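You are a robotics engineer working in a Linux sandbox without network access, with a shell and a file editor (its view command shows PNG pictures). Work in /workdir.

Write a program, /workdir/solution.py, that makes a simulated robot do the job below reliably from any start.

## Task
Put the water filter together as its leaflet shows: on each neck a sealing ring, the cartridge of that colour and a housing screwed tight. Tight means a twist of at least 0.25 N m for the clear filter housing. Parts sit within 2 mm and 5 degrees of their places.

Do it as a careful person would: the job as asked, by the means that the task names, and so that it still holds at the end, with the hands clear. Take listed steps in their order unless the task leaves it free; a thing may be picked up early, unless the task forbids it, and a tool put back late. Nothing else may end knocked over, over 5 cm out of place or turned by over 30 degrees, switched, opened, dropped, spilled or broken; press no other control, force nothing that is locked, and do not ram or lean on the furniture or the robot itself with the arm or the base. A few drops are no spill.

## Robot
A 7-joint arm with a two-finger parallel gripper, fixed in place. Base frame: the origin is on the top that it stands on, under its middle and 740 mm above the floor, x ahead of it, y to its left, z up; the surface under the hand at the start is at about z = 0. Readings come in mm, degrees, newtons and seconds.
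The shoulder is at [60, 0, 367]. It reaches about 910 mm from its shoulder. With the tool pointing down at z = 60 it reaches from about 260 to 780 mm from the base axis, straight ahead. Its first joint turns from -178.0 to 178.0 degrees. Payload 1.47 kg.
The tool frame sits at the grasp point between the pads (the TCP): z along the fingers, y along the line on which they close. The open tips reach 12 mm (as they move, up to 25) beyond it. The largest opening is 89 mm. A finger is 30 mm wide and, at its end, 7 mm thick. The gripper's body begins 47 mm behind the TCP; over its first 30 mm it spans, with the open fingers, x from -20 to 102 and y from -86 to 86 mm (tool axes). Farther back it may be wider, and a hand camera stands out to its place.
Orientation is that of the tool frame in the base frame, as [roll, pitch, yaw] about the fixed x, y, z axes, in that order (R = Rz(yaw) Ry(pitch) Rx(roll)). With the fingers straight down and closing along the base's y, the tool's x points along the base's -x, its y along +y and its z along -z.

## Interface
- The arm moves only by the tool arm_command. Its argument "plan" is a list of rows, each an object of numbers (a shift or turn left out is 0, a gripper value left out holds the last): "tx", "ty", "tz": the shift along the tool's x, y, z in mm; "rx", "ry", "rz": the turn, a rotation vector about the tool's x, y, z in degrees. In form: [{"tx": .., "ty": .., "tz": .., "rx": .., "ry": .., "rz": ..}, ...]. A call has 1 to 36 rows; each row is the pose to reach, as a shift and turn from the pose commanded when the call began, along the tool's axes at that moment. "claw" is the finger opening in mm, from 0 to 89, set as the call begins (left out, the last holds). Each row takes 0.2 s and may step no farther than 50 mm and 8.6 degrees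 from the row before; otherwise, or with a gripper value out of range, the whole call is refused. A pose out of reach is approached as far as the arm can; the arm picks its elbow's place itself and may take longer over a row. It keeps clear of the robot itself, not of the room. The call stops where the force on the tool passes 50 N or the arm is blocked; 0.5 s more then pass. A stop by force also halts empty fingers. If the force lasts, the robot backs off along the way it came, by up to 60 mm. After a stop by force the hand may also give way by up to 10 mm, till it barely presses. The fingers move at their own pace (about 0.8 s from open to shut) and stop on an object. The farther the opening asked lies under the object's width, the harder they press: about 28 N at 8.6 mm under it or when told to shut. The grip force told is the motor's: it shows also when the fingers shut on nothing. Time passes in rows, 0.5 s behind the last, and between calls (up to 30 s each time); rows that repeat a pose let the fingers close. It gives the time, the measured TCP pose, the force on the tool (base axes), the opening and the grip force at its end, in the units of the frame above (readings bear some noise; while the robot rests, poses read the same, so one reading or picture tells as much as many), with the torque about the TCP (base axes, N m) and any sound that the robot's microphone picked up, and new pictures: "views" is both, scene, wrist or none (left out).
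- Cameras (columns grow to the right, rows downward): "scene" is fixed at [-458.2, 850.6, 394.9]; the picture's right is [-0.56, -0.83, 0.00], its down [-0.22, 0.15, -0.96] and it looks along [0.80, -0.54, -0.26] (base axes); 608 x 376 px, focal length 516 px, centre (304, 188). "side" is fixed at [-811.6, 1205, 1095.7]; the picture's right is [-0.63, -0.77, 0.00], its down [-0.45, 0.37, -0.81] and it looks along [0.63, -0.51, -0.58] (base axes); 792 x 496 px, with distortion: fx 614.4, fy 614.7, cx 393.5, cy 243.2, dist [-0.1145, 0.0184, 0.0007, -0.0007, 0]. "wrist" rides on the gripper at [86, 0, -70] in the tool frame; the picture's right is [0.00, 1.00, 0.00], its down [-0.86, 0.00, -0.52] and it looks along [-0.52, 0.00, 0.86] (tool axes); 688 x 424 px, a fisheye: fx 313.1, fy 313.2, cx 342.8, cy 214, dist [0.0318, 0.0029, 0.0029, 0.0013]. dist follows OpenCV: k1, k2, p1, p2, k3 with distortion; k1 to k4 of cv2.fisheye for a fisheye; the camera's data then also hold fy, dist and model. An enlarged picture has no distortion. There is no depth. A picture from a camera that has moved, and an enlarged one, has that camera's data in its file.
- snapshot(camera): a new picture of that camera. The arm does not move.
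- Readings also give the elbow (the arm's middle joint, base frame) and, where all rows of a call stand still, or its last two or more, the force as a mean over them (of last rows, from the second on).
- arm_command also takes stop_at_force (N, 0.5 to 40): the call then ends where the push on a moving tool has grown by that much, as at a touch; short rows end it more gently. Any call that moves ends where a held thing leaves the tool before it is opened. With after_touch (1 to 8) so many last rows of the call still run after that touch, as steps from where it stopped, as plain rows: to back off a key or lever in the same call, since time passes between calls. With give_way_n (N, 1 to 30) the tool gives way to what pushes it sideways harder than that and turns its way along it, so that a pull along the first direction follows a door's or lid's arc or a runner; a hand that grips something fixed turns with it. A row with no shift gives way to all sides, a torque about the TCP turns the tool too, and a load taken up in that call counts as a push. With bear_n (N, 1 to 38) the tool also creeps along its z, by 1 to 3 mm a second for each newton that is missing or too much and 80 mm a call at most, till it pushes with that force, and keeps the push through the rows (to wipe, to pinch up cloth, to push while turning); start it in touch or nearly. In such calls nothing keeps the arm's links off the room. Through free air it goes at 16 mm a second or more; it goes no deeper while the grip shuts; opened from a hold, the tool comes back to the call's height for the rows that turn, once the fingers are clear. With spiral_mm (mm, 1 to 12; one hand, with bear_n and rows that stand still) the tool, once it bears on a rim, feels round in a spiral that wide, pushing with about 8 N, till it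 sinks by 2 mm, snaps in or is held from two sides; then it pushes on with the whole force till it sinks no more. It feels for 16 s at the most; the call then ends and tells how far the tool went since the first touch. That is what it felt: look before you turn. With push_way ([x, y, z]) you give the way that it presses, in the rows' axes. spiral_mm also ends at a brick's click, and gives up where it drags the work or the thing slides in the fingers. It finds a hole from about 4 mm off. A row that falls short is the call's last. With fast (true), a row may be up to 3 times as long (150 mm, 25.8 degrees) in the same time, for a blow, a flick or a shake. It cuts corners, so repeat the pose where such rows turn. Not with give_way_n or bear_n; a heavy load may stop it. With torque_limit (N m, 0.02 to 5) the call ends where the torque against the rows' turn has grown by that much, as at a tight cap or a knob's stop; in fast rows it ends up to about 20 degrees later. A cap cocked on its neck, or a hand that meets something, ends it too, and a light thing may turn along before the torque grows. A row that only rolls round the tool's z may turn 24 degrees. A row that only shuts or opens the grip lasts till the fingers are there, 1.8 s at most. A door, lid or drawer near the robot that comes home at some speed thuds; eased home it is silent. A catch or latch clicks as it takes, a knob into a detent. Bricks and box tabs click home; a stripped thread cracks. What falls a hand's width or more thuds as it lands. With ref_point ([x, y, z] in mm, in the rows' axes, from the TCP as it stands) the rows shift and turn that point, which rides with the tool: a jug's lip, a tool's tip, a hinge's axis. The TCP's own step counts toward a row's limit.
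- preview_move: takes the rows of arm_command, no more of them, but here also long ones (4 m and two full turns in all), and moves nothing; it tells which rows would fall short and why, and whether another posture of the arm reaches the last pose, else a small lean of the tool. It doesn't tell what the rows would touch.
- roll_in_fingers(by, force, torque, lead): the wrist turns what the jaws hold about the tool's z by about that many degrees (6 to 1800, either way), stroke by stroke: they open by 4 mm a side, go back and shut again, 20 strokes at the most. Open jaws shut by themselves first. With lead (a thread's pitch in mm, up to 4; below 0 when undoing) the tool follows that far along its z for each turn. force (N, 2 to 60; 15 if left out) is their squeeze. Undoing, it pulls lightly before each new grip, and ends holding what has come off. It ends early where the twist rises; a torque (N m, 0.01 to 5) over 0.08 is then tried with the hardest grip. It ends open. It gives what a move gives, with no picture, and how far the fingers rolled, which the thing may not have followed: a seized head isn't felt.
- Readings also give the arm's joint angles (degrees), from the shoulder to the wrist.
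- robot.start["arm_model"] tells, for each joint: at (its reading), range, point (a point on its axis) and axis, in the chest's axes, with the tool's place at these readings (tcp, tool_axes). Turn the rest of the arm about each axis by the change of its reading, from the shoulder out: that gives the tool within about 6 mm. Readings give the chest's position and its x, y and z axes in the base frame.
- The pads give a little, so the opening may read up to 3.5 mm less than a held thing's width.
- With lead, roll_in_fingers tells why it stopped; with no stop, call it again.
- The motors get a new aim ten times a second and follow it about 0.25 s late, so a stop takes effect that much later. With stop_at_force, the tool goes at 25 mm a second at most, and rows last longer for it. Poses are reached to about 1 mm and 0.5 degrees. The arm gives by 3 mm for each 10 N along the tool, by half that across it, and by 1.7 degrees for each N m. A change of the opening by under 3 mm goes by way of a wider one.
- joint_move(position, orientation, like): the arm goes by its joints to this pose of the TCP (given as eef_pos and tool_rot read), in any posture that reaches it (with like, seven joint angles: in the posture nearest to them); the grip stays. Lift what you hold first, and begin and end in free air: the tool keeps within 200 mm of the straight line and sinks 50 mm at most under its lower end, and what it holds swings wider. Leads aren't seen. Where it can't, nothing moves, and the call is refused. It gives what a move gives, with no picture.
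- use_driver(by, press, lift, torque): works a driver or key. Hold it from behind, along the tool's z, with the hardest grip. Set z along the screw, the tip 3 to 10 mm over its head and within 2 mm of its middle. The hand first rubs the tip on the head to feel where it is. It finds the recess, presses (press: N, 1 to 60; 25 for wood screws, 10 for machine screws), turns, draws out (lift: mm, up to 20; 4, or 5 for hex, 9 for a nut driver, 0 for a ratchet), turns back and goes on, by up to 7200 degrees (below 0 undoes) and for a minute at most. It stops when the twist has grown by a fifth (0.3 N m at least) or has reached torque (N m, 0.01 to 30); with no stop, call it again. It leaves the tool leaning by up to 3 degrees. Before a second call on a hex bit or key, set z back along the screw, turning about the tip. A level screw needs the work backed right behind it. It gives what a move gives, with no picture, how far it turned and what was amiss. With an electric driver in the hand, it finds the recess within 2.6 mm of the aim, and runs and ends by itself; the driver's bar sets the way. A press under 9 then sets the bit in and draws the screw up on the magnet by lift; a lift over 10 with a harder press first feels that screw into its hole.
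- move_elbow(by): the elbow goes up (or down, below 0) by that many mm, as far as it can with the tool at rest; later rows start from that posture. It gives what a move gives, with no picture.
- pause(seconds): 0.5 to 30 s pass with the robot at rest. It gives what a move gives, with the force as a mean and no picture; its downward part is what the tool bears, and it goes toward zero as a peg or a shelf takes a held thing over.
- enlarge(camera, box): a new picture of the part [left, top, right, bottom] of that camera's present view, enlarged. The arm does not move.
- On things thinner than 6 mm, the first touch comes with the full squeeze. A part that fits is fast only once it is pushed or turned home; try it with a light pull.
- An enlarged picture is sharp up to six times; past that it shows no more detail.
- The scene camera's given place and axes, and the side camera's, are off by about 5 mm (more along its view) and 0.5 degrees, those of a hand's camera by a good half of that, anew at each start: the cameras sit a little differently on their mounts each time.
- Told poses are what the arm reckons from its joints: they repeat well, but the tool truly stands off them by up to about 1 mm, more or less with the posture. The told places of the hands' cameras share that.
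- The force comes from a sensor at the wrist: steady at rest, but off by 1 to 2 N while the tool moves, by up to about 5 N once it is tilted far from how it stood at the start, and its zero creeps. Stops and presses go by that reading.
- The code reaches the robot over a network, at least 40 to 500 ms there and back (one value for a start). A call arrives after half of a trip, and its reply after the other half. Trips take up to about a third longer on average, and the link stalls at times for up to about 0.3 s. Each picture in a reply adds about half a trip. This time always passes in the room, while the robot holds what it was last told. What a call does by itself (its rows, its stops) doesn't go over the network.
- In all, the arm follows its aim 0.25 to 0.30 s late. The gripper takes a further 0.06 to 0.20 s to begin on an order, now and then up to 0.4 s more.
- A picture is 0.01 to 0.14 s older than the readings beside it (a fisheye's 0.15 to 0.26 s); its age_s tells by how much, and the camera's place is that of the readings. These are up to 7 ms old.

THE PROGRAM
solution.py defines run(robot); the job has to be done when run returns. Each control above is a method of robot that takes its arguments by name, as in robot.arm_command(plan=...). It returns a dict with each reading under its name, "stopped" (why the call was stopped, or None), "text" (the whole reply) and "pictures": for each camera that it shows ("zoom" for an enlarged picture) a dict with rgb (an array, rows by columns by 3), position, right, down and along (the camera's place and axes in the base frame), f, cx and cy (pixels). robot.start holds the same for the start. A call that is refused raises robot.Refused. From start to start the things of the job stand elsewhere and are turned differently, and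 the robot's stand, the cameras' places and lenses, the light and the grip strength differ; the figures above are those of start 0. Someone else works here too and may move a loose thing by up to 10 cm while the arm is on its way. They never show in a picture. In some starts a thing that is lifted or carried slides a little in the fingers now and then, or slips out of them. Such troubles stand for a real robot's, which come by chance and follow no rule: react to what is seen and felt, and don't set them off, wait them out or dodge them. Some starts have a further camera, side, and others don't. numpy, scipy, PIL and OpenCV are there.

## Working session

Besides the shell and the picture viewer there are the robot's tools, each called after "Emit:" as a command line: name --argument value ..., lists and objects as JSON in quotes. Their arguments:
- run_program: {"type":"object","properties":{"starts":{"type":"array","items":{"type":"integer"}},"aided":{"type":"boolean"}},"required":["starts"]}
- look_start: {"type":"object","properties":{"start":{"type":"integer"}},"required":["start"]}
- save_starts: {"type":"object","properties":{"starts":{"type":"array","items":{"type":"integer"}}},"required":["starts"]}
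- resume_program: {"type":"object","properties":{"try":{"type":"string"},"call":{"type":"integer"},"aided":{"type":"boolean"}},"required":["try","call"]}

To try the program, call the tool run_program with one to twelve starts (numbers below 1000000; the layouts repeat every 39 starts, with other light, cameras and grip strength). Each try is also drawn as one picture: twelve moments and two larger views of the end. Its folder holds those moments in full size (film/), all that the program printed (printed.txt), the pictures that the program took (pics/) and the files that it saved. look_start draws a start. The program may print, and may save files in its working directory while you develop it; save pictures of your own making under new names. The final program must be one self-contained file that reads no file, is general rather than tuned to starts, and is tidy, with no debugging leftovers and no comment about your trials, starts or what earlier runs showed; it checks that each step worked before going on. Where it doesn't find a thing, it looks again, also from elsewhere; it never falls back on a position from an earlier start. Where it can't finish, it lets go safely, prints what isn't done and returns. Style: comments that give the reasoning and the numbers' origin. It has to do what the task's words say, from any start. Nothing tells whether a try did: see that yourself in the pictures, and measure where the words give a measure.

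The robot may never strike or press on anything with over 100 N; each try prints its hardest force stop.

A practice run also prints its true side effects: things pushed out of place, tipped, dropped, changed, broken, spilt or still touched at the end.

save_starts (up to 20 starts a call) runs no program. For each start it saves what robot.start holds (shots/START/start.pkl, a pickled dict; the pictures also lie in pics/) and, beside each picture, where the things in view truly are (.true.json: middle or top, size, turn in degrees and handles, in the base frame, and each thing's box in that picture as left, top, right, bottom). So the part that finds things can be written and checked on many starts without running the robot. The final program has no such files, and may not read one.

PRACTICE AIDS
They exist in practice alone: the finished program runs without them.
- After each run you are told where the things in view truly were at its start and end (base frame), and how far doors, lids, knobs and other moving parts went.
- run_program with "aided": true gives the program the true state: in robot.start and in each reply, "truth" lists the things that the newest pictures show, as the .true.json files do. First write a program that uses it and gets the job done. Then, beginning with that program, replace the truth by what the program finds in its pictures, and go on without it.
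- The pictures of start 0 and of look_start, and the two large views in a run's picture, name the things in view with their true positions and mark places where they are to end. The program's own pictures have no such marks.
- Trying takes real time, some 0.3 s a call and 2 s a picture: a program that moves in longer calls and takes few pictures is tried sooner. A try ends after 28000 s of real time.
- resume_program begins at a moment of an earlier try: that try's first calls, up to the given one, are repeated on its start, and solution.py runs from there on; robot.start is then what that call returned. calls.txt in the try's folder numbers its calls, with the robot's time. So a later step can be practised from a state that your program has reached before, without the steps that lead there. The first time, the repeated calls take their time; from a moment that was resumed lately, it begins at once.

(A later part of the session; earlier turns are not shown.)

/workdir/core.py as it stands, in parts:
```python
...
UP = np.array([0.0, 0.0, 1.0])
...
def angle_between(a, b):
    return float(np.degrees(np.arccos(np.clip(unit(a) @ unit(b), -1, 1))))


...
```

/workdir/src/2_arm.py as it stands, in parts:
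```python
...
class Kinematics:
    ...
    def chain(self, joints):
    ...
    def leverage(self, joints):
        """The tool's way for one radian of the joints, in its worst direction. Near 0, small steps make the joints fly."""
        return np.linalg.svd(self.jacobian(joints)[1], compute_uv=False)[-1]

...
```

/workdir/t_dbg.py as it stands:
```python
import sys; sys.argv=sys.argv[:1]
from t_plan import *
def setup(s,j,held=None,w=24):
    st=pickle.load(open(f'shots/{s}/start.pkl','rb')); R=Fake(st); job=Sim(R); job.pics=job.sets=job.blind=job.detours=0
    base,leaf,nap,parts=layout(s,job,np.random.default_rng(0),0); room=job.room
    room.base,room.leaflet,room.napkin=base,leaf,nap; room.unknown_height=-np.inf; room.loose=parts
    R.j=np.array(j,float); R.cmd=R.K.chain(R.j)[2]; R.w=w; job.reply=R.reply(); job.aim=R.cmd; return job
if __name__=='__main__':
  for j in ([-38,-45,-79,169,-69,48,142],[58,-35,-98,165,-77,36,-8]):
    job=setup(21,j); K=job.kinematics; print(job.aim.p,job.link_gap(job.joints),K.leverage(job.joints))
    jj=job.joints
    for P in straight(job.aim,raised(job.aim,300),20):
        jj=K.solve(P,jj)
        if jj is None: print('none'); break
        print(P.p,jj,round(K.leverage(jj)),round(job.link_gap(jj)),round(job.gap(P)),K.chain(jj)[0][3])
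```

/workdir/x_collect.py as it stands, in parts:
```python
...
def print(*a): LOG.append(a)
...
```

```bash
cd /workdir; grep -v "pic enl\|pic snap\|joint_move\|find_" runs/026_start13/log.txt | cut -c1-200 | awk '$1>=100' | head -150
```

```text
 100   159  258   travel  -> P[356.4 -29.1 145.1]/y-51.6/l0 | P[356.6 -29.4 144.7]/y-51.6/l0 w24.0 F [0.3 0.2 0.2] J [-119.  -73.   89.  143. -101.  -77.  150.] None
 101   159  260   measure_part (ring@[360.4 -35.8  22.5]/[ 0.  0. 57.], 1.00)
 101   159  260  >take (ring@[360.4 -35.8  22.5]/[ 0.  0. 57.])
 103   162  263   travel  -> P[375.5 -20.7  95.5]/y-45.0/l0 | P[375.5 -20.6  94.4]/y-44.9/l0 w24.0 F [0.4 0.2 0.4] J [-122.  -75.   98.  140.  -94.  -73.  145.] None
 104   162  265   fit_part  -> (ring@[360.7 -35.5  22.5]/[ 0.  0. 57.], 1.00)
 106   166  271   feel (P[375.8 -20.4  44.5]/y-45.0/l0) -> True | P[376.1 -20.9  45.4]/y-44.9/l0 w24.0 F [0.7 0.3 0.5] J [-125.  -78.  106.  138.  -86.  -70.  143.] stopped in row 14: the force on the
 108   169  278   claw (0.00) -> None | P[376.1 -20.9  45.4]/y-44.9/l0 w11.2 F [0.4 0.3 0.2] J [-125.  -78.  107.  139.  -86.  -70.  143.] None
 108   169  278  take  -> True
 108   169  278  >place (1)
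 110   176  295   travel  -> P[ 194.8 -145.1  101.1]/y-120.3/l0 | P[ 194.1 -144.6  101.6]/y-120.2/l0 w11.2 F [ 0.6  0.  -0.1] J [-154.  -71.   93.  166.  -92.  -70.  161.] None
 110   176  295   >align (1, 76.00)
 111   176  297    fit_part  -> (ring@[ 176.  -134.1   79.4]/[-2. -4. 57.], 0.97)
 111   176  297    held ring@[ 0.  21.3 23. ]/[  0.   0. -57.] => ring@[ 0.  20.8 22.3]/[  4.  -0. -57.]
 111   176  297    fit_base  -> (P[ 176.6 -134.2    0.1]/y-135.2/l0, 0.99)
 113   179  304   feel (P[ 195.3 -143.2   76.5]/y-120.2/l4) -> True | P[ 194.9 -142.9   82.3]/y-120.2/l4 w11.2 F [0.  0.1 1.2] J [-148.  -79.   98.  168.  -83.  -73.  164.] stopped in row 6: the force
 113   179  304   >release ()
 114   181  308    claw (24.00) -> None | P[ 195.  -142.9   82.2]/y-120.2/l4 w24.0 F [0.7 0.3 0.1] J [-148.  -79.   98.  168.  -83.  -73.  164.] None
 115   183  311   release  -> ring@[ 176.2 -134.    59.9]/[-0.  0. 57.]
 115   183  311  place  -> ring@[ 176.2 -134.    59.9]/[-0.  0. 57.]
 115   183  311  >sits_home (ring@[ 176.2 -134.    59.9]/[-0.  0. 57.], 1)
 116   183  312   fit_part  -> (ring@[ 176.6 -133.9   45.4]/[-0.  5. 57.], 0.63)
 116   183  312  sits_home  -> False
 116   183  312  >examine (ring@[ 176.2 -134.    59.9]/[-0.  0. 57.])
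 146   196  336   !travel Trouble('the arm did not arrive: it fell short')
 146   196  336  !examine Trouble('the arm did not arrive: it fell short')
 146   196  336 !fit Trouble('the arm did not arrive: it fell short')
 146   196  336 >let_go ()
 147   196  337 >survey ()
 157   214  361  travel  -> P[421.7 191.5 314.9]/y27.9/l5 | P[421.4 191.7 314.5]/y27.9/l5 w24.0 F [0.6 0.2 0.2] J [ 26. -14.   2. 135.   0.  54.  -0.] None
 158   215  363  claw (89.00) -> None | P[421.4 191.7 314.4]/y27.9/l5 w88.8 F [0.5 0.3 0.1] J [ 26. -14.   2. 135.   0.  54.  -0.] None
 161   218  367  travel  -> P[526.7 -11.  314.6]/y-1.3/l20 | P[526.4 -11.6 313.7]/y-1.3/l20 w88.8 F [-0.2  0.   0.3] J [ 10. -12. -11. 139.  -5.  33.   4.] None
 164   220  371  travel  -> P[ 333.1 -146.6  314.6]/y-28.2/l20 | P[ 332.8 -146.3  314.3]/y-28.2/l20 w88.8 F [0.  0.2 0.3] J [-12. -51. -16. 164. -19.  47.  14.] None
 167   223  376  travel  -> P[348.9 -42.1 293.7]/y-8.3/l10 | P[348.6 -42.1 293.7]/y-8.3/l10 w88.8 F [0.9 0.1 0. ] J [  5. -26. -12. 145.  -5.  70.   5.] None
 171   228  385  travel  -> P[ 118.3 -287.2  314.9]/y-65.6/l5 | P[ 118.5 -287.5  314.7]/y-65.2/l5 w88.8 F [0.6 0.1 0.4] J [-24. -58. -44. 152. -40.  75.  22.] None
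 174   230  388  travel  -> P[ 179.1 -345.   314.6]/y-71.0/l20 | P[ 179.7 -345.   314.9]/y-70.7/l20 w88.8 F [0.3 0.2 0.1] J [-20. -50. -47. 153. -49.  53.  37.] None
 177   232  392  travel  -> P[  19.3 -476.5  314.6]/y-94.9/l20 | P[  18.9 -477.   314.7]/y-94.7/l20 w88.8 F [0.8 0.3 0. ] J [-16. -35. -72. 133. -50.  48.  36.] None
 180   235  397  travel  -> P[-142.9 -413.1  314.9]/y-116.2/l5 | P[-142.4 -413.   315.1]/y-116.2/l5 w88.8 F [0.8 0.1 0.1] J [-26. -37. -77. 123. -41.  67.  31.] None
 181   235  407 >fit (ring, 1)
 181   235  407  >examine (ring@[ 177.  -134.5   48. ]/[-12.   6.  56.])
 187   255  429   travel  -> P[ 179.4 -127.6  172.7]/y-109.0/l0 | P[ 179.8 -128.6  172.9]/y-109.0/l0 w88.8 F [ 0.9 -0.1  0.3] J [ 42. -45. -66. 164. 127. -53. -47.] None
 190   259  437   travel  -> P[ 169.7 -134.   172.7]/y-4.0/l0 | P[ 169.7 -133.7  172.6]/y-4.0/l0 w88.8 F [0.6 0.  0.1] J [  49.  -71.  -71.  168.  113.  -75. -139.] None
 191   259  441   measure_part (ring@[ 176.5 -134.8   49.5]/[-10.   6.  56.], 0.84)
 191   259  441  >press_home (ring@[ 176.5 -134.8   49.5]/[-10.   6.  56.], 1)
 192   263  446   claw (45.00) -> None | P[ 169.7 -133.8  172.6]/y-4.0/l0 w45.6 F [0.7 0.1 0.2] J [  49.  -71.  -71.  168.  113.  -75. -139.] None
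 194   265  449   travel  -> P[ 176.6 -134.2  118. ]/y14.9/l0 | P[ 176.2 -134.7  118.8]/y14.9/l0 w45.6 F [0.8 0.2 0.3] J [  54.  -70.  -87.  170.   97.  -70. -151.] None
 195   269  453   feel (P[ 176.6 -134.2   68. ]/y14.9/l0) -> False | P[ 176.5 -134.5   68.1]/y14.8/l0 w45.6 F [0.5 0.3 0.4] J [  61.  -67. -103.  170.   81.  -65. -144.] None
 196   271  461   push_down (6.00) -> None | P[ 176.3 -134.3   67.3]/y14.8/l0 w45.6 F [0.9 0.7 3.6] J [  61.  -67. -104.  171.   80.  -65. -144.] None
 197   273  463  >sits_home (ring@[ 176.5 -134.8   49.5]/[-10.   6.  56.], 1)
 198   273  465   fit_part  -> (ring@[ 177.  -134.4   41.8]/[ 1.  0. 57.], 0.96)
 198   273  465  sits_home  -> True
 198   273  465 >fit (ring, 2)
 198   273  465  >examine (ring@[ 428.3 -102.9   20.7]/[ 1.  2. 57.])
 200   276  469   travel  -> P[ 421.9 -106.5  145.5]/y29.4/l0 | P[ 422.3 -105.8  145.1]/y29.6/l0 w45.6 F [0.8 0.4 0.3] J [ 108.  -71.  -95.  124.  104.  -76. -161.] None
 203   280  474   travel  -> P[424.7 -96.5 145.5]/y-60.6/l0 | P[425.3 -96.3 145.8]/y-60.8/l0 w45.6 F [0.6 0.2 0. ] J [ 111.  -58. -102.  122.  113.  -64.  -75.] None
 204   280  476   measure_part (ring@[ 427.6 -103.3   22.2]/[ 0. -0. 57.], 1.00)
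 204   280  476  >take (ring@[ 427.6 -103.3   22.2]/[ 0. -0. 57.])
 205   282  478   claw (24.00) -> None | P[425.2 -96.4 145.8]/y-60.8/l0 w24.4 F [0.7 0.2 0.1] J [ 111.  -58. -102.  122.  113.  -64.  -75.] None
 207   284  481   travel  -> P[442.7 -88.2  95.1]/y-45.0/l0 | P[442.8 -87.8  94.9]/y-45.1/l0 w24.4 F [0.7 0.4 0.2] J [ 117.  -65. -108.  119.  105.  -64.  -86.] None
 208   284  483   fit_part  -> (ring@[ 427.8 -103.6   22.2]/[ 0. -0. 57.], 1.00)
 210   289  489   feel (P[442.9 -88.5  44.2]/y-45.0/l0) -> True | P[442.7 -88.6  45.2]/y-45.1/l0 w24.4 F [0.6 0.4 0.8] J [ 120.  -69. -114.  118.   99.  -60.  -84.] stopped in row 14: the force on the
 212   291  497   claw (0.00) -> None | P[442.7 -88.6  45.2]/y-45.1/l0 w11.2 F [0.8 0.2 0.3] J [ 120.  -69. -114.  118.   99.  -60.  -84.] None
 212   291  497  take  -> True
 212   291  497  >place (2)
 214   300  522   travel  -> P[ 116.2 -215.4  101.1]/y179.8/l0 | P[ 115.7 -215.8  101.5]/y179.9/l0 w11.2 F [0.9 0.4 0.3] J [  43.  -27. -103.  157.  120.  -31.   -6.] None
 214   300  522   >align (2, 76.00)
 215   300  524    fit_part  -> (ring@[ 116.2 -194.5   78.5]/[-1. -0. 57.], 1.00)
 215   300  524    held ring@[ 0.  21.3 23. ]/[  0.   0. -57.] => ring@[-0.5 21.3 23. ]/[  1.  -0. -57.]
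 215   300  524    fit_base  -> (P[ 176.7 -133.8    0.1]/y-135.3/l0, 0.73)
 217   303  534   feel (P[ 116.1 -215.    77.2]/y179.9/l1) -> True | P[ 116.5 -215.    81.2]/y-180.0/l1 w11.2 F [1.5 0.7 2. ] J [  54.  -27. -112.  158.  112.  -27.    4.] stopped in row 8: the force 
 217   303  534   >release ()
 218   305  537    claw (24.00) -> None | P[ 116.2 -215.1   81.2]/y-180.0/l1 w24.0 F [0.7 0.4 0.2] J [  53.  -27. -112.  158.  112.  -27.    4.] None
 219   306  539   release  -> ring@[ 116.8 -193.7   58.1]/[-0.  0. 57.]
 219   306  539  place  -> ring@[ 116.8 -193.7   58.1]/[-0.  0. 57.]
 219   306  539  >sits_home (ring@[ 116.8 -193.7   58.1]/[-0.  0. 57.], 2)
 220   306  540   fit_part  -> (ring@[ 116.  -194.5   41.3]/[-2. -1. 57.], 0.96)
 220   306  540  sits_home  -> True
 220   306  540 >fit (white, 0)
 220   306  540  >examine (white@[ -71.3 -394.3   53.4]/[ 1. -0. 57.])
 222   310  545   travel  -> P[ -64.7 -391.   178.1]/y-153.4/l0 | P[ -64.6 -391.6  178.8]/y-153.6/l0 w24.0 F [0.8 0.4 0.1] J [  22.  -59. -101.  112.  117.  -70.  -81.] None
 225   314  552   travel  -> P[ -72.7 -387.1  178.1]/y-78.4/l0 | P[ -72.7 -387.1  178.4]/y-78.3/l0 w24.0 F [0.8 0.2 0.1] J [  18.  -70.  -93.  114.  107.  -80. -152.] None
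 226   314  554   measure_part (white@[ -71.1 -395.1   51.7]/[ 0.  0. 57.], 1.00)
 226   314  554   bore_shade  -> (1.00, 0.00)
 226   314  554   bore_shade  -> (1.00, 0.00)
 226   314  554  >take (white@[ -71.1 -395.1   51.7]/[ 0.  0. 57.])
 227   316  555   claw (44.00) -> None | P[ -72.8 -387.2  178.4]/y-78.3/l0 w44.0 F [0.7 0.2 0.1] J [  18.  -70.  -93.  114.  107.  -80. -152.] None
 229   318  558   travel  -> P[ -70.9 -395.   133.4]/y-78.4/l0 | P[ -71.4 -394.5  133.2]/y-78.3/l1 w44.0 F [0.6 0.1 0.2] J [  21.  -73.  -98.  114.  102.  -76. -150.] None
 230   318  559   fit_part  -> (white@[ -70.9 -395.4   51.7]/[ 0.  0. 57.], 1.00)
 232   322  565   feel (P[ -70.9 -395.3   83.4]/y-78.4/l0) -> False | P[ -71.1 -395.6   83.3]/y-78.3/l0 w44.0 F [0.7 0.4 0.4] J [  23.  -76. -104.  113.   98.  -72. -149.] None
 233   324  568   claw (0.00) -> None | P[ -71.1 -395.6   83.5]/y-78.3/l0 w32.0 F [0.6 0.2 0.6] J [  23.  -76. -104.  113.   98.  -72. -149.] None
 233   324  568  take  -> True
 233   324  568  >place (0)
 240   341  612   travel  -> P[236.9 -74.  147.9]/y179.7/l0 | P[237.3 -73.9 148.1]/y179.7/l0 w31.2 F [ 0.4  0.2 -0.1] J [ 67. -24. -73. 160. 137. -35.  32.] None
 240   341  612   >align (0, 76.00)
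 241   341  615    fit_part  -> (white@[240.1 -74.3 116. ]/[ 1.  1. 57.], 0.90)
 241   341  615    held white@[-0.2  0.  31.8]/[  0.   0. -57.] => white@[-2.7 -0.3 32.1]/[ -1.   0. -57.]
 241   341  615    fit_base  -> (P[ 176.5 -134.5    0.1]/y-135.3/l0, 0.96)
 243   346  623   feel (P[233.4 -74.6 112.2]/y179.7/l1) -> False | P[233.6 -74.5 112.3]/y179.7/l2 w31.2 F [0.7 0.2 0.3] J [ 79. -18. -88. 162. 133. -24.  36.] None
 244   348  632   push_down (15.00) -> None | P[235.  -74.5 111.3]/y179.7/l1 w31.2 F [ 0.1  2.3 14.1] J [ 81. -18. -89. 162. 132. -24.  36.] None
 244   348  632   >release ()
 245   350  635    claw (44.00) -> None | P[234.9 -74.4 111.3]/y179.7/l2 w44.4 F [0.6 0.3 0.4] J [ 80. -18. -89. 162. 132. -24.  36.] None
 246   352  637   release  -> white@[238.5 -74.5  79.3]/[-0. -0. 57.]
 246   352  637  place  -> white@[238.5 -74.5  79.3]/[-0. -0. 57.]
 246   352  637  >sits_home (white@[238.5 -74.5  79.3]/[-0. -0. 57.], 0)
 247   352  639   fit_part  -> (white@[237.  -74.6  79.8]/[-0.  0. 57.], 0.95)
 247   352  639  sits_home  -> True
 247   352  639 >fit (black, 1)
 247   352  639  >examine (black@[  96.1 -334.    55.1]/[ 0.  1. 57.])
 249   356  643   travel  -> P[ 100.7 -328.3  179.8]/y-128.8/l0 | P[ 101.7 -329.   179.5]/y-128.7/l0 w44.4 F [0.7 0.2 0.3] J [ 34. -63. -89. 133. 111. -73. -67.] None
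 255   364  653   travel  -> P[  88.9 -332.9  179.8]/y-8.8/l0 | P[  89.2 -333.1  180. ]/y-9.0/l0 w44.4 F [0.9 0.1 0.3] J [-82. -10.  -3. 156.  -1.  35. -75.] None
 256   364  655   measure_part (black@[  94.7 -334.6   51.4]/[ 0.  0. 57.], 0.98)
 256   364  655   bore_shade  -> (1.00, 0.01)
 256   364  655   bore_shade  -> (1.00, 0.01)
 256   364  655  >take (black@[  94.7 -334.6   51.4]/[ 0.  0. 57.])
 258   367  659   travel  -> P[  94.8 -334.5  133.1]/y-39.1/l0 | P[  94.7 -334.4  132.9]/y-38.8/l0 w44.4 F [0.8 0.1 0.4] J [-83.  -1.  -1. 156.  -1.  24. -45.] None
 259   367  660   fit_part  -> (black@[  94.5 -334.6   51.5]/[-0.  0. 57.], 0.98)
 261   371  666   feel (P[  94.6 -334.6   83.2]/y-39.1/l0) -> False | P[  94.5 -334.6   83. ]/y-39.3/l0 w44.4 F [0.9 0.  0.6] J [-82.  11.  -2. 156.   0.  13. -45.] None
 262   373  668   claw (0.00) -> None | P[  94.5 -334.5   83.1]/y-39.3/l0 w32.0 F [1.  0.3 1. ] J [-82.  11.  -2. 156.   0.  13. -45.] None
 262   373  668  take  -> True
 262   373  668  >place (1)
 335   487  883   !travel Trouble('the black cartridge slipped out of the fingers')
 335   487  883  !place Trouble('the black cartridge slipped out of the fingers')
 335   487  883 !fit Trouble('the black cartridge slipped out of the fingers')
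 335   487  883 >let_go ()
 336   487  884  STOP stopped in row 2: the held thing left the tool; the commanded pose is now the measured one
 336   488  884 >survey ()
 338   490  888  travel  -> P[-104.3 -340.1  314.6]/y-115.8/l20 | P[-104.7 -338.8  313.7]/y-115.8/l20 w0.0 F [1.  0.2 0.2] J [-132.  -32.   16.  155.   14.   37.  -11.] None
 339   492  889  claw (89.00) -> None | P[-104.6 -338.8  313.6]/y-115.7/l20 w88.8 F [1.1 0.3 0.2] J [-132.  -32.   16.  155.   14.   37.  -11.] None
 342   495  893  travel  -> P[  22.3 -477.1  314.6]/y-94.5/l20 | P[  22.  -476.8  314.5]/y-94.6/l20 w88.8 F [0.5 0.3 0.3] J [-122.  -11.   27.  136.    9.   34.   -7.] None
 345   497  897  travel  -> P[ 181.3 -344.8  314.6]/y-70.6/l20 | P[ 180.7 -344.4  313.8]/y-70.5/l20 w88.8 F [0.3 0.1 0.2] J [-100.  -38.   29.  156.   28.   42.  -21.] None
 348   500  900  travel  -> P[ 110.1 -290.4  314.9]/y-80.2/l5 | P[ 110.4 -290.3  314.3]/y-80.3/l5 w88.8 F [0.8 0.1 0.6] J [-108.  -43.   24.  154.   19.   63.  -17.] None
 351   503  906  travel  -> P[340.9 -71.5 293.7]/y-23.1/l10 | P[340.7 -71.4 294.1]/y-23.0/l10 w88.8 F [0.9 0.  0.2] J [-73. -42.  50. 144.  29.  79. -20.] None
 354   506  911  travel  -> P[ 407.4 -184.3  314.9]/y-27.9/l5 | P[ 407.1 -184.9  315.1]/y-28.2/l5 w88.8 F [0.6 0.2 0.5] J [-86. -29.  52. 137.  28.  60. -22.] None
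 357   508  916  travel  -> P[527.   -8.7 314.6]/y-1.1/l20 | P[526.9  -8.6 314.3]/y-1.1/l20 w88.8 F [0.3 0.  0.6] J [-70. -29.  65. 136.  42.  42. -30.] None
 363   516  926  travel  -> P[420.9 193.1 314.9]/y28.1/l5 | P[420.7 192.8 314.7]/y28.0/l5 w88.8 F [ 0.8 -0.1  0.5] J [ 28. -14.   1. 135.   0.  54.  -0.] None
 364   516  932 >fit (black, 1)
 364   516  932  >examine (black@[  68.9 -348.4   27.7]/[-40.  41.  -1.])
 366   524  942   travel  -> P[  94.9 -373.   147.4]/y-43.5/l20 | P[  96.5 -374.3  148.8]/y-43.5/l20 w88.8 F [1.1 0.2 0.1] J [-27.  20. -52. 134.   5.  51. -40.] None
 369   531  951   travel  -> P[  66.3 -346.   152.5]/y136.5/l5 | P[  66.7 -345.2  151.9]/y136.5/l5 w88.8 F [0.6 0.1 0.3] J [ 11.  26. -95. 154.  53.  37.  94.] None
 370   531  953   measure_part (black@[  69.3 -348.7   27.3]/[-40.  41.  -0.], 1.00)
 370   531  953   bore_shade  -> (-1.00, 1.12)
 370   531  953   bore_shade  -> None
 370   531  953  >take (black@[  69.3 -348.7   27.3]/[-40.  41.  -0.])
 371   533  954   claw (44.00) -> None | P[  66.8 -345.4  151.8]/y136.6/l5 w44.0 F [0.7 0.1 0.6] J [ 11.  26. -95. 154.  53.  37.  94.] None
 371   533  954   travel  -> None | P[  66.8 -345.4  151.8]/y136.6/l5 w44.0 F [0.7 0.1 0.6] J [ 11.  26. -95. 154.  53.  37.  94.] None
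 371   533  954  take  -> False
 371   533  954  >take (black@[  69.3 -348.7   27.3]/[-40.  41.  -0.])
 373   536  958   travel  -> P[  69.3 -348.6   92. ]/y133.8/l0 | P[  68.8 -348.4   91.4]/y133.8/l0 w44.0 F [ 1.  -0.2  0.7] J [-14.  31. -65. 149.  61.  32.  94.] None
 374   536  960   fit_part  -> (black@[  69.6 -348.8   27.4]/[-40.  41.  -0.], 0.99)
 376   541  966   feel (P[  69.6 -348.8   42.1]/y133.8/l0) -> False | P[  70.1 -348.9   42.2]/y133.8/l0 w44.0 F [0.8 0.2 0.6] J [-25.  39. -51. 145.  75.  30.  85.] None
 377   542  968   claw (0.00) -> None | P[  70.  -348.7   42.3]/y133.8/l0 w31.2 F [0.5 0.  1.1] J [-25.  39. -51. 145.  75.  30.  85.] None
```

```bash
cd /workdir && grep -v "pic enl\|pic snap\|find_" runs/026_start13/log.txt | cut -c1-150 | awk '($1>=116 && $1<=146) || ($1>=262 && $1<=335)' | awk '{ if (NR<14 || NR%2==0) print }' | head -70;  grep -v "pic enl\|pic snap\|joint_move\|find_" runs/026_start13/log.txt | cut -c1-170 | awk '$1>=377 && $1<480' | grep -v "travel  -> P.*w88" | head -50; grep -c REFUSED runs/026_start13/log.txt
```

```text
 116   183  312   fit_part  -> (ring@[ 176.6 -133.9   45.4]/[-0.  5. 57.], 0.63)
 116   183  312  sits_home  -> False
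 116   183  312  >examine (ring@[ 176.2 -134.    59.9]/[-0.  0. 57.])
 125   186  318   REFUSED joint_move it found no way there; nothing moved [-134.  -47.   62.  165. -129.  -56.  141.] [ 175. -127.  185.]
 130   188  322   REFUSED joint_move it found no way there; nothing moved [-134.  -47.   62.  164. -129.  -56.  157.] [ 177. -127.  185.]
 135   190  326   REFUSED joint_move it found no way there; nothing moved [-125.  -34.   57.  162. -139.  -46.  155.] [ 175. -127.  185.]
 140   192  329   REFUSED joint_move it found no way there; nothing moved [-141.  -59.   65.  166. -121.  -66.  147.] [ 177. -127.  185.]
 145   193  332   REFUSED joint_move it found no way there; nothing moved [-147.  -73.   68.  168. -115.  -78.  154.] [ 178. -127.  185.]
 146   196  336   !travel Trouble('the arm did not arrive: it fell short')
 146   196  336  !examine Trouble('the arm did not arrive: it fell short')
 146   196  336 !fit Trouble('the arm did not arrive: it fell short')
 146   196  336 >let_go ()
 262   373  668   claw (0.00) -> None | P[  94.5 -334.5   83.1]/y-39.3/l0 w32.0 F [1.  0.3 1. ] J [-82.  11.  -2. 156.   0.  13. -45.] None
 262   373  668  take  -> True
 264   378  688   joint_move [ 142.8 -435.   322.9] [-98. -24.  17. 156. -46.   8.  -2.] [-5.  8. -6.] None None None
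 265   381  692   REFUSED joint_move it found no way there; nothing moved [-109.  -32.   29.  157.  -76.  -15.   21.] [ 241. -395.  351.]
 267   384  697   REFUSED joint_move it found no way there; nothing moved [-109.  -32.   29.  157.  -76.  -15.   11.] [ 241. -395.  351.]
 269   388  703   REFUSED joint_move it found no way there; nothing moved [-116.  -34.   39.  159.  -89.  -23.  -73.] [ 260. -344.  293.]
 272   391  712   joint_move [ 118.8 -441.4  297.5] [-108.  -19.   28.  151.  -34.   19.  -36.] [-3. 13. -9.] None None None
 274   394  718   joint_move [ 123.1 -363.2  216.5] [-116.  -10.   40.  145.   -0.   45.    2.] [-1. 14.  0.] None None None
 276   397  724   joint_move [ 139.4 -352.3  199.4] [-130.   -9.   57.  145.   -2.   45.   82.] [-3. 12.  0.] None None None
 277   400  728   REFUSED joint_move it found no way there; nothing moved [-134.  -32.   62.  157.  -88.  -21.   80.] [ 251. -349.  232.]
 280   404  735   joint_move [ 139.3 -352.1  199.4] [-130.   -9.   57.  145.   -2.   45.   66.] [-1. 16.  0.] None None None
 281   406  738   REFUSED joint_move it found no way there; nothing moved [-134.  -32.   62.  157.  -88.  -21.   65.] [ 251. -349.  232.]
 284   410  747   joint_move [ 139.3 -352.5  199. ] [-130.   -8.   57.  145.   -3.   45.   52.] [-2. 15.  0.] None None None
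 285   412  751   REFUSED joint_move it found no way there; nothing moved [-134.  -32.   62.  157.  -88.  -21.   50.] [ 251. -349.  232.]
 288   415  759   joint_move [ 138.8 -352.4  199.3] [-128.   -8.   55.  145.   -3.   45.   53.] [ 2. 14. -1.] None None None
 290   418  765   joint_move [ 163.8 -441.5  262.4] [-134.  -20.   61.  151.  -46.   12.   36.] [-8. 13. -7.] None None None
 292   421  771   joint_move [ 125.9 -414.6  234.1] [-131.  -14.   58.  148.  -26.   29.   39.] [-3. 14. -6.] None None None
 294   423  777   joint_move [ 139.9 -352.5  199.5] [-135.  -10.   62.  145.    0.   45.   -0.] [-4. 15.  1.] None None None
 296   426  782   joint_move [ 140.2 -352.3  199.4] [-126.   -8.   53.  145.   -3.   45.  -70.] [-2. 12.  1.] None None None
 298   429  788   joint_move [ 140.3 -351.9  199.4] [-128.   -8.   55.  145.   -3.   45. -143.] [-3. 17.  1.] None None None
 299   433  793   REFUSED joint_move it found no way there; nothing moved [-134.  -32.   62.  157.  -88.  -21. -145.] [ 252. -348.  232.]
 302   436  801   joint_move [ 140.4 -351.9  199.1] [-128.   -8.   56.  145.   -3.   45. -128.] [-3. 17.  1.] None None None
 303   439  804   REFUSED joint_move it found no way there; nothing moved [-134.  -32.   62.  157.  -88.  -21. -130.] [ 252. -348.  232.]
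 306   442  812   joint_move [ 167.9 -395.7  289.3] [-127.   -8.   55.  128.   -2.   62. -129.] [ 0. 12.  0.] None None None
 308   445  818   joint_move [ 156.5 -399.5  292.1] [-128.   -9.   54.  128.   -2.   62.  -44.] [-2. 16.  1.] None None None
 310   448  821   joint_move [ 144.7 -402.6  294.9] [-133.  -10.   57.  128.    0.   62.   40.] [-4. 15.  0.] None None None
 312   451  827   joint_move [ 120.6 -495.9  363.8] [-130.  -18.   53.  136.  -36.   32.   84.] [-7. 15. -9.] None None None
 313   454  829   REFUSED joint_move it found no way there; nothing moved [-132.  -39.   55.  151. -102.  -31.   83.] [ 264. -340.  281.]
 316   457  834   joint_move [ 135.9 -404.1  295.3] [-125.   -8.   48.  128.   -2.   62.   84.] [-2. 15.  1.] None None None
 318   460  840   joint_move [ 120.4 -496.   363.2] [-130.  -18.   53.  136.  -37.   32.   70.] [ -6.  15. -10.] None None None
 319   463  842   REFUSED joint_move it found no way there; nothing moved [-132.  -39.   55.  151. -102.  -31.   68.] [ 264. -340.  281.]
 322   466  851   joint_move [ 137.9 -404.5  295.6] [-125.   -8.   48.  128.   -2.   62.   69.] [-2. 15.  1.] None None None
 324   469  854   joint_move [ 120.9 -496.1  363.3] [-128.  -18.   51.  135.  -37.   32.   55.] [-11.  15.  -6.] None None None
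 325   472  856   REFUSED joint_move it found no way there; nothing moved [-132.  -39.   55.  151. -102.  -31.   53.] [ 264. -341.  281.]
 328   475  864   joint_move [ 138.1 -404.3  296.1] [-124.   -8.   47.  128.   -2.   62.   55.] [-3. 14.  2.] None None None
 330   478  868   joint_move [ 121.1 -496.5  363.6] [-129.  -18.   52.  135.  -37.   32.   40.] [-9. 16. -8.] None None None
 331   481  870   REFUSED joint_move it found no way there; nothing moved [-132.  -39.   55.  151. -102.  -31.   38.] [ 264. -341.  281.]
 334   484  880   joint_move [ 138.5 -404.3  295.8] [-124.   -8.   47.  128.   -2.   62.   40.] [-4. 13.  1.] None None None
 335   487  883   !travel Trouble('the black cartridge slipped out of the fingers')
 335   487  883 !fit Trouble('the black cartridge slipped out of the fingers')
 377   542  968   claw (0.00) -> None | P[  70.  -348.7   42.3]/y133.8/l0 w31.2 F [0.5 0.  1.1] J [-25.  39. -51. 145.  75.  30.  85.] None
 377   542  968  take  -> True
 377   542  968  >set_down ()
 379   544  970   travel  -> P[  85.4 -374.9   62.9]/y150.0/l0 | P[  85.4 -375.1   62.7]/y149.9/l0 w31.2 F [ 0.6  0.3 -0.2] J [-24.  37. -54. 142.  65.  32.  78.] None
 380   544  972   fit_part  -> (black@[  85.5 -375.2   47.7]/[-49.  29.  -0.], 0.97)
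 380   544  972   held black@[ 0.2  0.  14.9]/[57.  0.  0.] => black@[-0.2 -0.  15. ]/[57.  0.  0.]
 382   548  976   feel (P[  85.2 -374.8   28.3]/y149.9/l0) -> True | P[  84.8 -374.9   42.2]/y149.9/l0 w31.2 F [0.8 0.5 1.3] J [-27.  40. -49. 140.  70.  31.  74.] stoppe
 382   548  976   >release ()
 383   549  978    claw (44.00) -> None | P[  84.7 -374.9   42.2]/y149.9/l0 w44.0 F [0.8 0.2 0.5] J [-27.  40. -49. 140.  70.  31.  74.] None
 384   551  979   release  -> black@[  84.9 -375.    27.2]/[-49.  29.  -0.]
 384   551  979  set_down  -> black@[  84.9 -375.    27.2]/[-49.  29.  -0.]
 384   551  979  >examine (black@[  84.9 -375.    27.2]/[-49.  29.  -0.])
 386   554  982   travel  -> P[  52.8 -359.2  146.9]/y153.8/l20 | P[  54.1 -359.6  146.9]/y154.0/l20 w44.0 F [0.1 0.1 0.6] J [   7.    2. -103.  154.   47.   28.   68.] N
 389   561  990   travel  -> P[ 117.  -390.7  146.9]/y-26.2/l20 | P[ 116.9 -390.5  147.1]/y-26.0/l20 w44.0 F [1.1 0.3 0.2] J [-23.  22. -52. 133.   2.  47. -51.] None
 390   561  991   measure_part (black@[  84.6 -375.    27.6]/[-49.  29.   0.], 1.00)
 390   561  991   bore_shade  -> (1.00, -0.02)
 390   561  991   bore_shade  -> (-1.00, 0.75)
 390   561  991  >take (black@[  84.6 -375.    27.6]/[-49.  29.   0.])
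 390   561  991   travel  -> None | P[ 116.9 -390.5  147.1]/y-26.0/l20 w44.0 F [1.1 0.3 0.2] J [-23.  22. -52. 133.   2.  47. -51.] None
 390   561  991  take  -> False
 390   561  991  >take (black@[  84.6 -375.    27.6]/[-49.  29.   0.])
 392   565  997   travel  -> P[  53.8 -369.6   89.8]/y-35.0/l27 | P[  54.6 -369.9   89.1]/y-34.8/l26 w44.0 F [-0.1 -0.1  0.8] J [ -56.   22.  -43.  143.   70.   45. -127.
 393   565  998   fit_part  -> (black@[  84.8 -375.1   27.6]/[-50.  29.   0.], 0.94)
 395   570 1003   feel (P[  76.1 -373.6   45.2]/y-35.0/l27) -> False | P[  76.3 -373.8   45.8]/y-34.8/l27 w44.0 F [-0.2  0.   0.5] J [ -59.   31.  -36.  140.   82.   45. 
 396   571 1006   claw (0.00) -> None | P[  76.3 -373.7   45.8]/y-34.8/l27 w32.0 F [-0.4  0.1  0.5] J [ -59.   31.  -36.  140.   82.   45. -133.] None
 396   571 1006  take  -> True
 396   571 1006  >set_down ()
 396   571 1006   travel  -> None | P[  76.3 -373.7   45.8]/y-34.8/l27 w32.0 F [-0.4  0.1  0.5] J [ -59.   31.  -36.  140.   82.   45. -133.] None
 396   571 1006  !set_down Trouble('there is no free spot for the black cartridge')
 396   571 1006 !fit Trouble('there is no free spot for the black cartridge')
 396   571 1006 >let_go ()
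 396   571 1006  >set_down ()
 396   571 1007   travel  -> None | P[  76.3 -373.7   45.8]/y-34.8/l27 w32.0 F [-0.4  0.1  0.5] J [ -59.   31.  -36.  140.   82.   45. -133.] None
 396   571 1007  !set_down Trouble('there is no free spot for the black cartridge')
 397   573 1010  feel (P[  76.1 -373.6   30.5]/y-35.0/l27) -> True | P[  76.3 -373.5   45.8]/y-34.8/l27 w32.0 F [-0.5  0.5  1.2] J [ -59.   31.  -36.  140.   82.   45. -1
 397   573 1010  >release ()
 398   574 1013   claw (44.00) -> None | P[  76.3 -373.5   45.8]/y-34.8/l27 w44.0 F [-0.3  0.1  0.4] J [ -59.   31.  -36.  140.   82.   45. -134.] None
 399   576 1015  release  -> black@[  84.9 -374.8   27.6]/[-50.  29.   0.]
 399   576 1015 >survey ()
 407   588 1028  travel  -> P[ 251.2 -202.9  314.9]/y-46.7/l5 | P[ 251.4 -202.3  314.8]/y-46.4/l5 w44.0 F [0.7 0.  0.5] J [-87. -53.  34. 155.  30.  70. -27.] None
 408   589 1030  claw (89.00) -> None | P[ 251.4 -202.3  314.7]/y-46.4/l5 w88.8 F [ 0.6 -0.2  0.3] J [-87. -53.  34. 155.  30.  70. -27.] None
35
```

```bash
cd /workdir && export OMP_NUM_THREADS=1 && cat > t_ref.py <<'E'
import re
from t_dbg import *
job=setup(13,[-20,-20,0,150,0,40,0]); K=job.kinematics
def vec(s): return np.array([float(x) for x in s.split()])
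seen=[]
for run in ('023_start12','026_start13'):
  for l in open(f'runs/{run}/log.txt'):
    if 'joint_move' not in l: continue
    b=re.findall(r'\[([^\]]*)\]',l); ref='REFUSED' in l
    j=vec(b[0] if ref else b[1])
    if any(r==ref and np.abs(j-o)[:6].max()<12 for r,o in seen): continue
    seen.append((ref,j))
    if ref or j[5]<10:
        pts,ax,T=K.chain(j); print(run[:3],l.split()[0],'REF' if ref else 'ok ',j,'tcp',T.p,'lean %.0f'%angle_between(T.z,-UP),'elb',pts[3],'wr',pts[5],'lev %.0f'%K.leverage(j))
E
python3 t_ref.py
```

```text
023 51 ok  [ 31. -45. -40. 164.  85. -21.  77.] tcp [ 417. -145.  306.] lean 51 elb [ -76. -121.  603.] wr [245. -55. 476.] lev 16
023 52 ok  [ 38. -44. -65. 163. 128. -53. 112.] tcp [ 175. -139.  178.] lean 0 elb [ -59. -153.  593.] wr [ 247. -115.  425.] lev 73
023 56 ok  [ 32. -52. -38. 139. 151. -86.  63.] tcp [ 178. -135.  380.] lean 1 elb [ -97. -136.  580.] wr [ 251. -125.  628.] lev 115
023 74 ok  [  66.  -27.  -38.  154.  115.  -56. -131.] tcp [368. -63. 296.] lean 35 elb [  50. -101.  647.] wr [287.  98. 481.] lev 70
023 75 ok  [  27.   -3.    3.  154.  115.  -56. -108.] tcp [359. -86. 285.] lean 49 elb [ 92.  19. 662.] wr [295. 135. 400.] lev 69
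023 76 ok  [-17.  21.  48. 153. 116. -54. -88.] tcp [307. -59. 162.] lean 35 elb [203.  -3. 628.] wr [294. 144. 322.] lev 62
023 77 ok  [-61.  45.  93. 151. 118. -53. -68.] tcp [305.  54. 152.] lean 0 elb [ 205. -154.  576.] wr [316. 128. 399.] lev 77
023 85 ok  [-80.  34.  90. 156. 121. -40. -22.] tcp [285. -25. 129.] lean 1 elb [ 140. -152.  610.] wr [320.  39. 377.] lev 62
023 86 ok  [-104.   27.   93.  159.  127.  -34.   22.] tcp [244. -93. 126.] lean 1 elb [  79. -140.  629.] wr [303. -49. 374.] lev 49
023 131 ok  [-82.  46.  68. 134. 114. -45. -50.] tcp [ 355. -164.   99.] lean 3 elb [ 139. -216.  556.] wr [ 408. -125.  349.] lev 64
023 132 ok  [-99.  38.  73. 143. 117. -39.  -7.] tcp [ 292. -193.  110.] lean 4 elb [  79. -198.  588.] wr [ 345. -161.  361.] lev 61
023 133 ok  [-116.   30.   76.  151.  120.  -33.   34.] tcp [ 213. -211.  110.] lean 3 elb [  37. -164.  614.] wr [ 276. -190.  359.] lev 57
023 142 ok  [-24.  36.  45. 102.  80. -27.   8.] tcp [736.  19. 282.] lean 50 elb [260. -48. 582.] wr [547.  95. 440.] lev 19
026 35 ok  [ -76.  -24.    0.  146. -118.   -2.   48.] tcp [ 240. -415.  377.] lean 57 elb [ 43.  69. 656.] wr [ 123. -253.  540.] lev 19
026 36 ok  [-103.  -17.   42.  158. -160.  -36.   61.] tcp [ 172. -138.  179.] lean 1 elb [105.  39. 659.] wr [ 185. -212.  426.] lev 46
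026 42 REF [-117.  -45.   34.  139. -156.  -82.   89.] tcp [ 174. -129.  378.] lean 1 elb [166. 144. 605.] wr [ 165. -207.  624.] lev 109
026 44 ok  [-108.  -41.   31.  138. -160.  -79.  105.] tcp [ 173. -132.  379.] lean 0 elb [135. 142. 618.] wr [ 177. -207.  626.] lev 105
026 46 ok  [-106.  -32.   30.  139. -121.  -47.  106.] tcp [ 326. -276.  394.] lean 43 elb [117. 105. 640.] wr [ 166. -240.  593.] lev 59
026 47 ok  [-107.  -25.   31.  142.  -77.  -17.  102.] tcp [ 313. -434.  440.] lean 62 elb [110.  71. 652.] wr [ 155. -261.  549.] lev 12
026 55 ok  [-100.  -12.   42.  151.  -82.    5.  -70.] tcp [ 320. -356.  241.] lean 39 elb [ 99.  16. 662.] wr [ 214. -232.  442.] lev 20
026 56 ok  [-104.  -16.   47.  154. -120.  -16.  -70.] tcp [ 315. -239.  201.] lean 28 elb [109.  36. 658.] wr [ 211. -216.  437.] lev 17
026 60 REF [-100.  -44.   39.  139. -153.  -78.  -40.] tcp [230. -94. 361.] lean 1 elb [123. 166. 606.] wr [ 246. -163.  610.] lev 101
026 61 REF [ -99.  -38.   49.  145. -148.  -65.  -39.] tcp [254. -91. 290.] lean 1 elb [123. 145. 619.] wr [ 273. -162.  538.] lev 81
026 70 ok  [-99. -26.  84. 149. -36.   9.  25.] tcp [ 492. -165.  230.] lean 40 elb [131. 114. 633.] wr [348. -57. 416.] lev 68
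026 71 ok  [-98. -40.  84. 153. -73. -25.  25.] tcp [482. -46. 193.] lean 37 elb [137. 175. 595.] wr [332. -46. 403.] lev 26
026 72 ok  [ -99.  -52.   84.  156. -112.  -58.   27.] tcp [294.  24. 149.] lean 1 elb [147. 216. 552.] wr [317. -49. 396.] lev 80
026 125 REF [-134.  -47.   62.  165. -129.  -56.  141.] tcp [ 174. -120.  183.] lean 1 elb [231. 110. 585.] wr [ 140. -192.  429.] lev 76
026 135 REF [-125.  -34.   57.  162. -139.  -46.  155.] tcp [ 176. -128.  183.] lean 0 elb [177.  89. 626.] wr [ 156. -202.  430.] lev 61
026 140 REF [-141.  -59.   65.  166. -121.  -66.  147.] tcp [ 179. -128.  186.] lean 1 elb [276. 114. 537.] wr [ 131. -188.  433.] lev 83
026 145 REF [-147.  -73.   68.  168. -115.  -78.  154.] tcp [ 176. -127.  184.] lean 0 elb [317. 108. 471.] wr [ 122. -181.  431.] lev 82
026 149 ok  [-140.  -50.   54.  155.  -84.  -37.  170.] tcp [ 236. -383.  324.] lean 50 elb [244.  99. 579.] wr [ 131. -223.  497.] lev 36
026 150 ok  [-146.  -34.   58.  150.  -37.   -0.  168.] tcp [  83. -491.  361.] lean 55 elb [202.  42. 625.] wr [ 108. -265.  482.] lev 52
026 184 ok  [  8. -42. -71. 144.  43.   6.  -8.] tcp [ 302. -450.  362.] lean 62 elb [-115.  -75.  596.] wr [ 137. -291.  482.] lev 64
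026 185 ok  [ 22. -40. -67. 156.  82. -20. -23.] tcp [ 309. -328.  239.] lean 43 elb [ -82. -109.  605.] wr [ 216. -198.  442.] lev 16
026 235 ok  [  27.  -62.  -85.  120.  116.  -75. -116.] tcp [  55. -386.  233.] lean 5 elb [-145. -163.  509.] wr [ 101. -413.  485.] lev 90
026 237 ok  [ 42. -48. -72. 138. 128. -63. -42.] tcp [ 232. -251.  252.] lean 7 elb [ -60. -176.  575.] wr [ 278. -238.  505.] lev 85
026 239 ok  [ 56. -35. -59. 157. 141. -50.  30.] tcp [235. -72. 202.] lean 1 elb [  16. -146.  623.] wr [301. -37. 450.] lev 65
026 252 ok  [-10. -42. -58. 141.  74. -33. -68.] tcp [  51. -510.  413.] lean 61 elb [-120.  -13.  603.] wr [  89. -288.  540.] lev 32
026 253 ok  [-45. -28. -30. 149.  34.  -2. -71.] tcp [ 151. -489.  433.] lean 58 elb [-27.  50. 647.] wr [ 102. -251.  522.] lev 38
026 264 ok  [-98. -24.  17. 156. -46.   8.  -2.] tcp [ 143. -436.  324.] lean 43 elb [ 85.  70. 655.] wr [ 105. -233.  480.] lev 35
026 264 REF [-116.  -35.   39.  159.  -89.  -25.   39.] tcp [ 267. -341.  302.] lean 46 elb [149. 106. 630.] wr [ 131. -210.  478.] lev 21
026 265 REF [-109.  -32.   29.  157.  -76.  -15.   21.] tcp [ 238. -398.  353.] lean 53 elb [122. 102. 640.] wr [ 117. -217.  493.] lev 12
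026 269 ok  [-108.  -29.   29.  158.  -68.   -8.  -36.] tcp [ 213. -409.  331.] lean 50 elb [116.  89. 645.] wr [ 117. -220.  478.] lev 15
026 270 REF [-119.  -40.   39.  156. -105.  -39.  -81.] tcp [ 275. -294.  309.] lean 41 elb [165. 121. 618.] wr [ 132. -210.  507.] lev 45
026 277 REF [-134.  -32.   62.  157.  -88.  -21.   80.] tcp [ 254. -342.  228.] lean 37 elb [187.  64. 628.] wr [ 155. -229.  438.] lev 15
026 313 ok  [-133.  -30.   55.  144.  -68.   -1.   83.] tcp [ 213. -482.  372.] lean 58 elb [174.  59. 636.] wr [ 163. -269.  511.] lev 26
026 313 REF [-132.  -39.   55.  151. -102.  -31.   83.] tcp [ 266. -343.  283.] lean 40 elb [200.  91. 614.] wr [ 162. -237.  494.] lev 34
026 401 REF [-77. -49.  26. 155.  22.  67. -20.] tcp [ 252. -203.  319.] lean 5 elb [ 40. 190. 595.] wr [ 207. -116.  558.] lev 110
026 402 REF [-74. -40.  10. 153.  30.  63. -50.] tcp [ 262. -239.  332.] lean 21 elb [ 28. 145. 625.] wr [ 160. -174.  560.] lev 113
026 465 ok  [-10. -28.  -4. 149. 115. -13.  57.] tcp [ 427. -210.  374.] lean 54 elb [-30.  12. 650.] wr [294. -62. 540.] lev 17
026 466 ok  [  2. -28. -33. 156. 160. -50.  94.] tcp [ 179. -118.  234.] lean 0 elb [-38. -32. 646.] wr [ 254. -136.  481.] lev 71
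026 470 ok  [  1. -23. -33. 152. 123. -26.  91.] tcp [ 283. -276.  259.] lean 33 elb [-13. -30. 654.] wr [ 270. -150.  484.] lev 31
026 471 ok  [  1. -18. -32. 150.  83.  -2.  92.] tcp [ 416. -289.  301.] lean 46 elb [ 12. -29. 659.] wr [ 286. -150.  477.] lev 11
026 477 REF [-77. -65.  30. 173.  29.  70. -24.] tcp [ 190. -152.  240.] lean 1 elb [ 30. 246. 532.] wr [165. -75. 485.] lev 84
026 664 ok  [  0. -28. -27. 146. 124. -38.  92.] tcp [ 284. -289.  332.] lean 38 elb [-36. -24. 648.] wr [ 278. -140.  542.] lev 48
026 671 REF [-81. -67.  23. 162.  21.  84. -24.] tcp [ 184. -149.  313.] lean 0 elb [ 41. 251. 526.] wr [164. -76. 560.] lev 107
026 770 ok  [  2. -24. -25. 140.  83. -18.  94.] tcp [ 442. -324.  455.] lean 63 elb [-15. -25. 654.] wr [ 307. -132.  563.] lev 11
026 776 REF [-83. -64.  19. 148.  17.  94. -24.] tcp [ 190. -148.  395.] lean 1 elb [ 48. 242. 540.] wr [167. -73. 641.] lev 125
```

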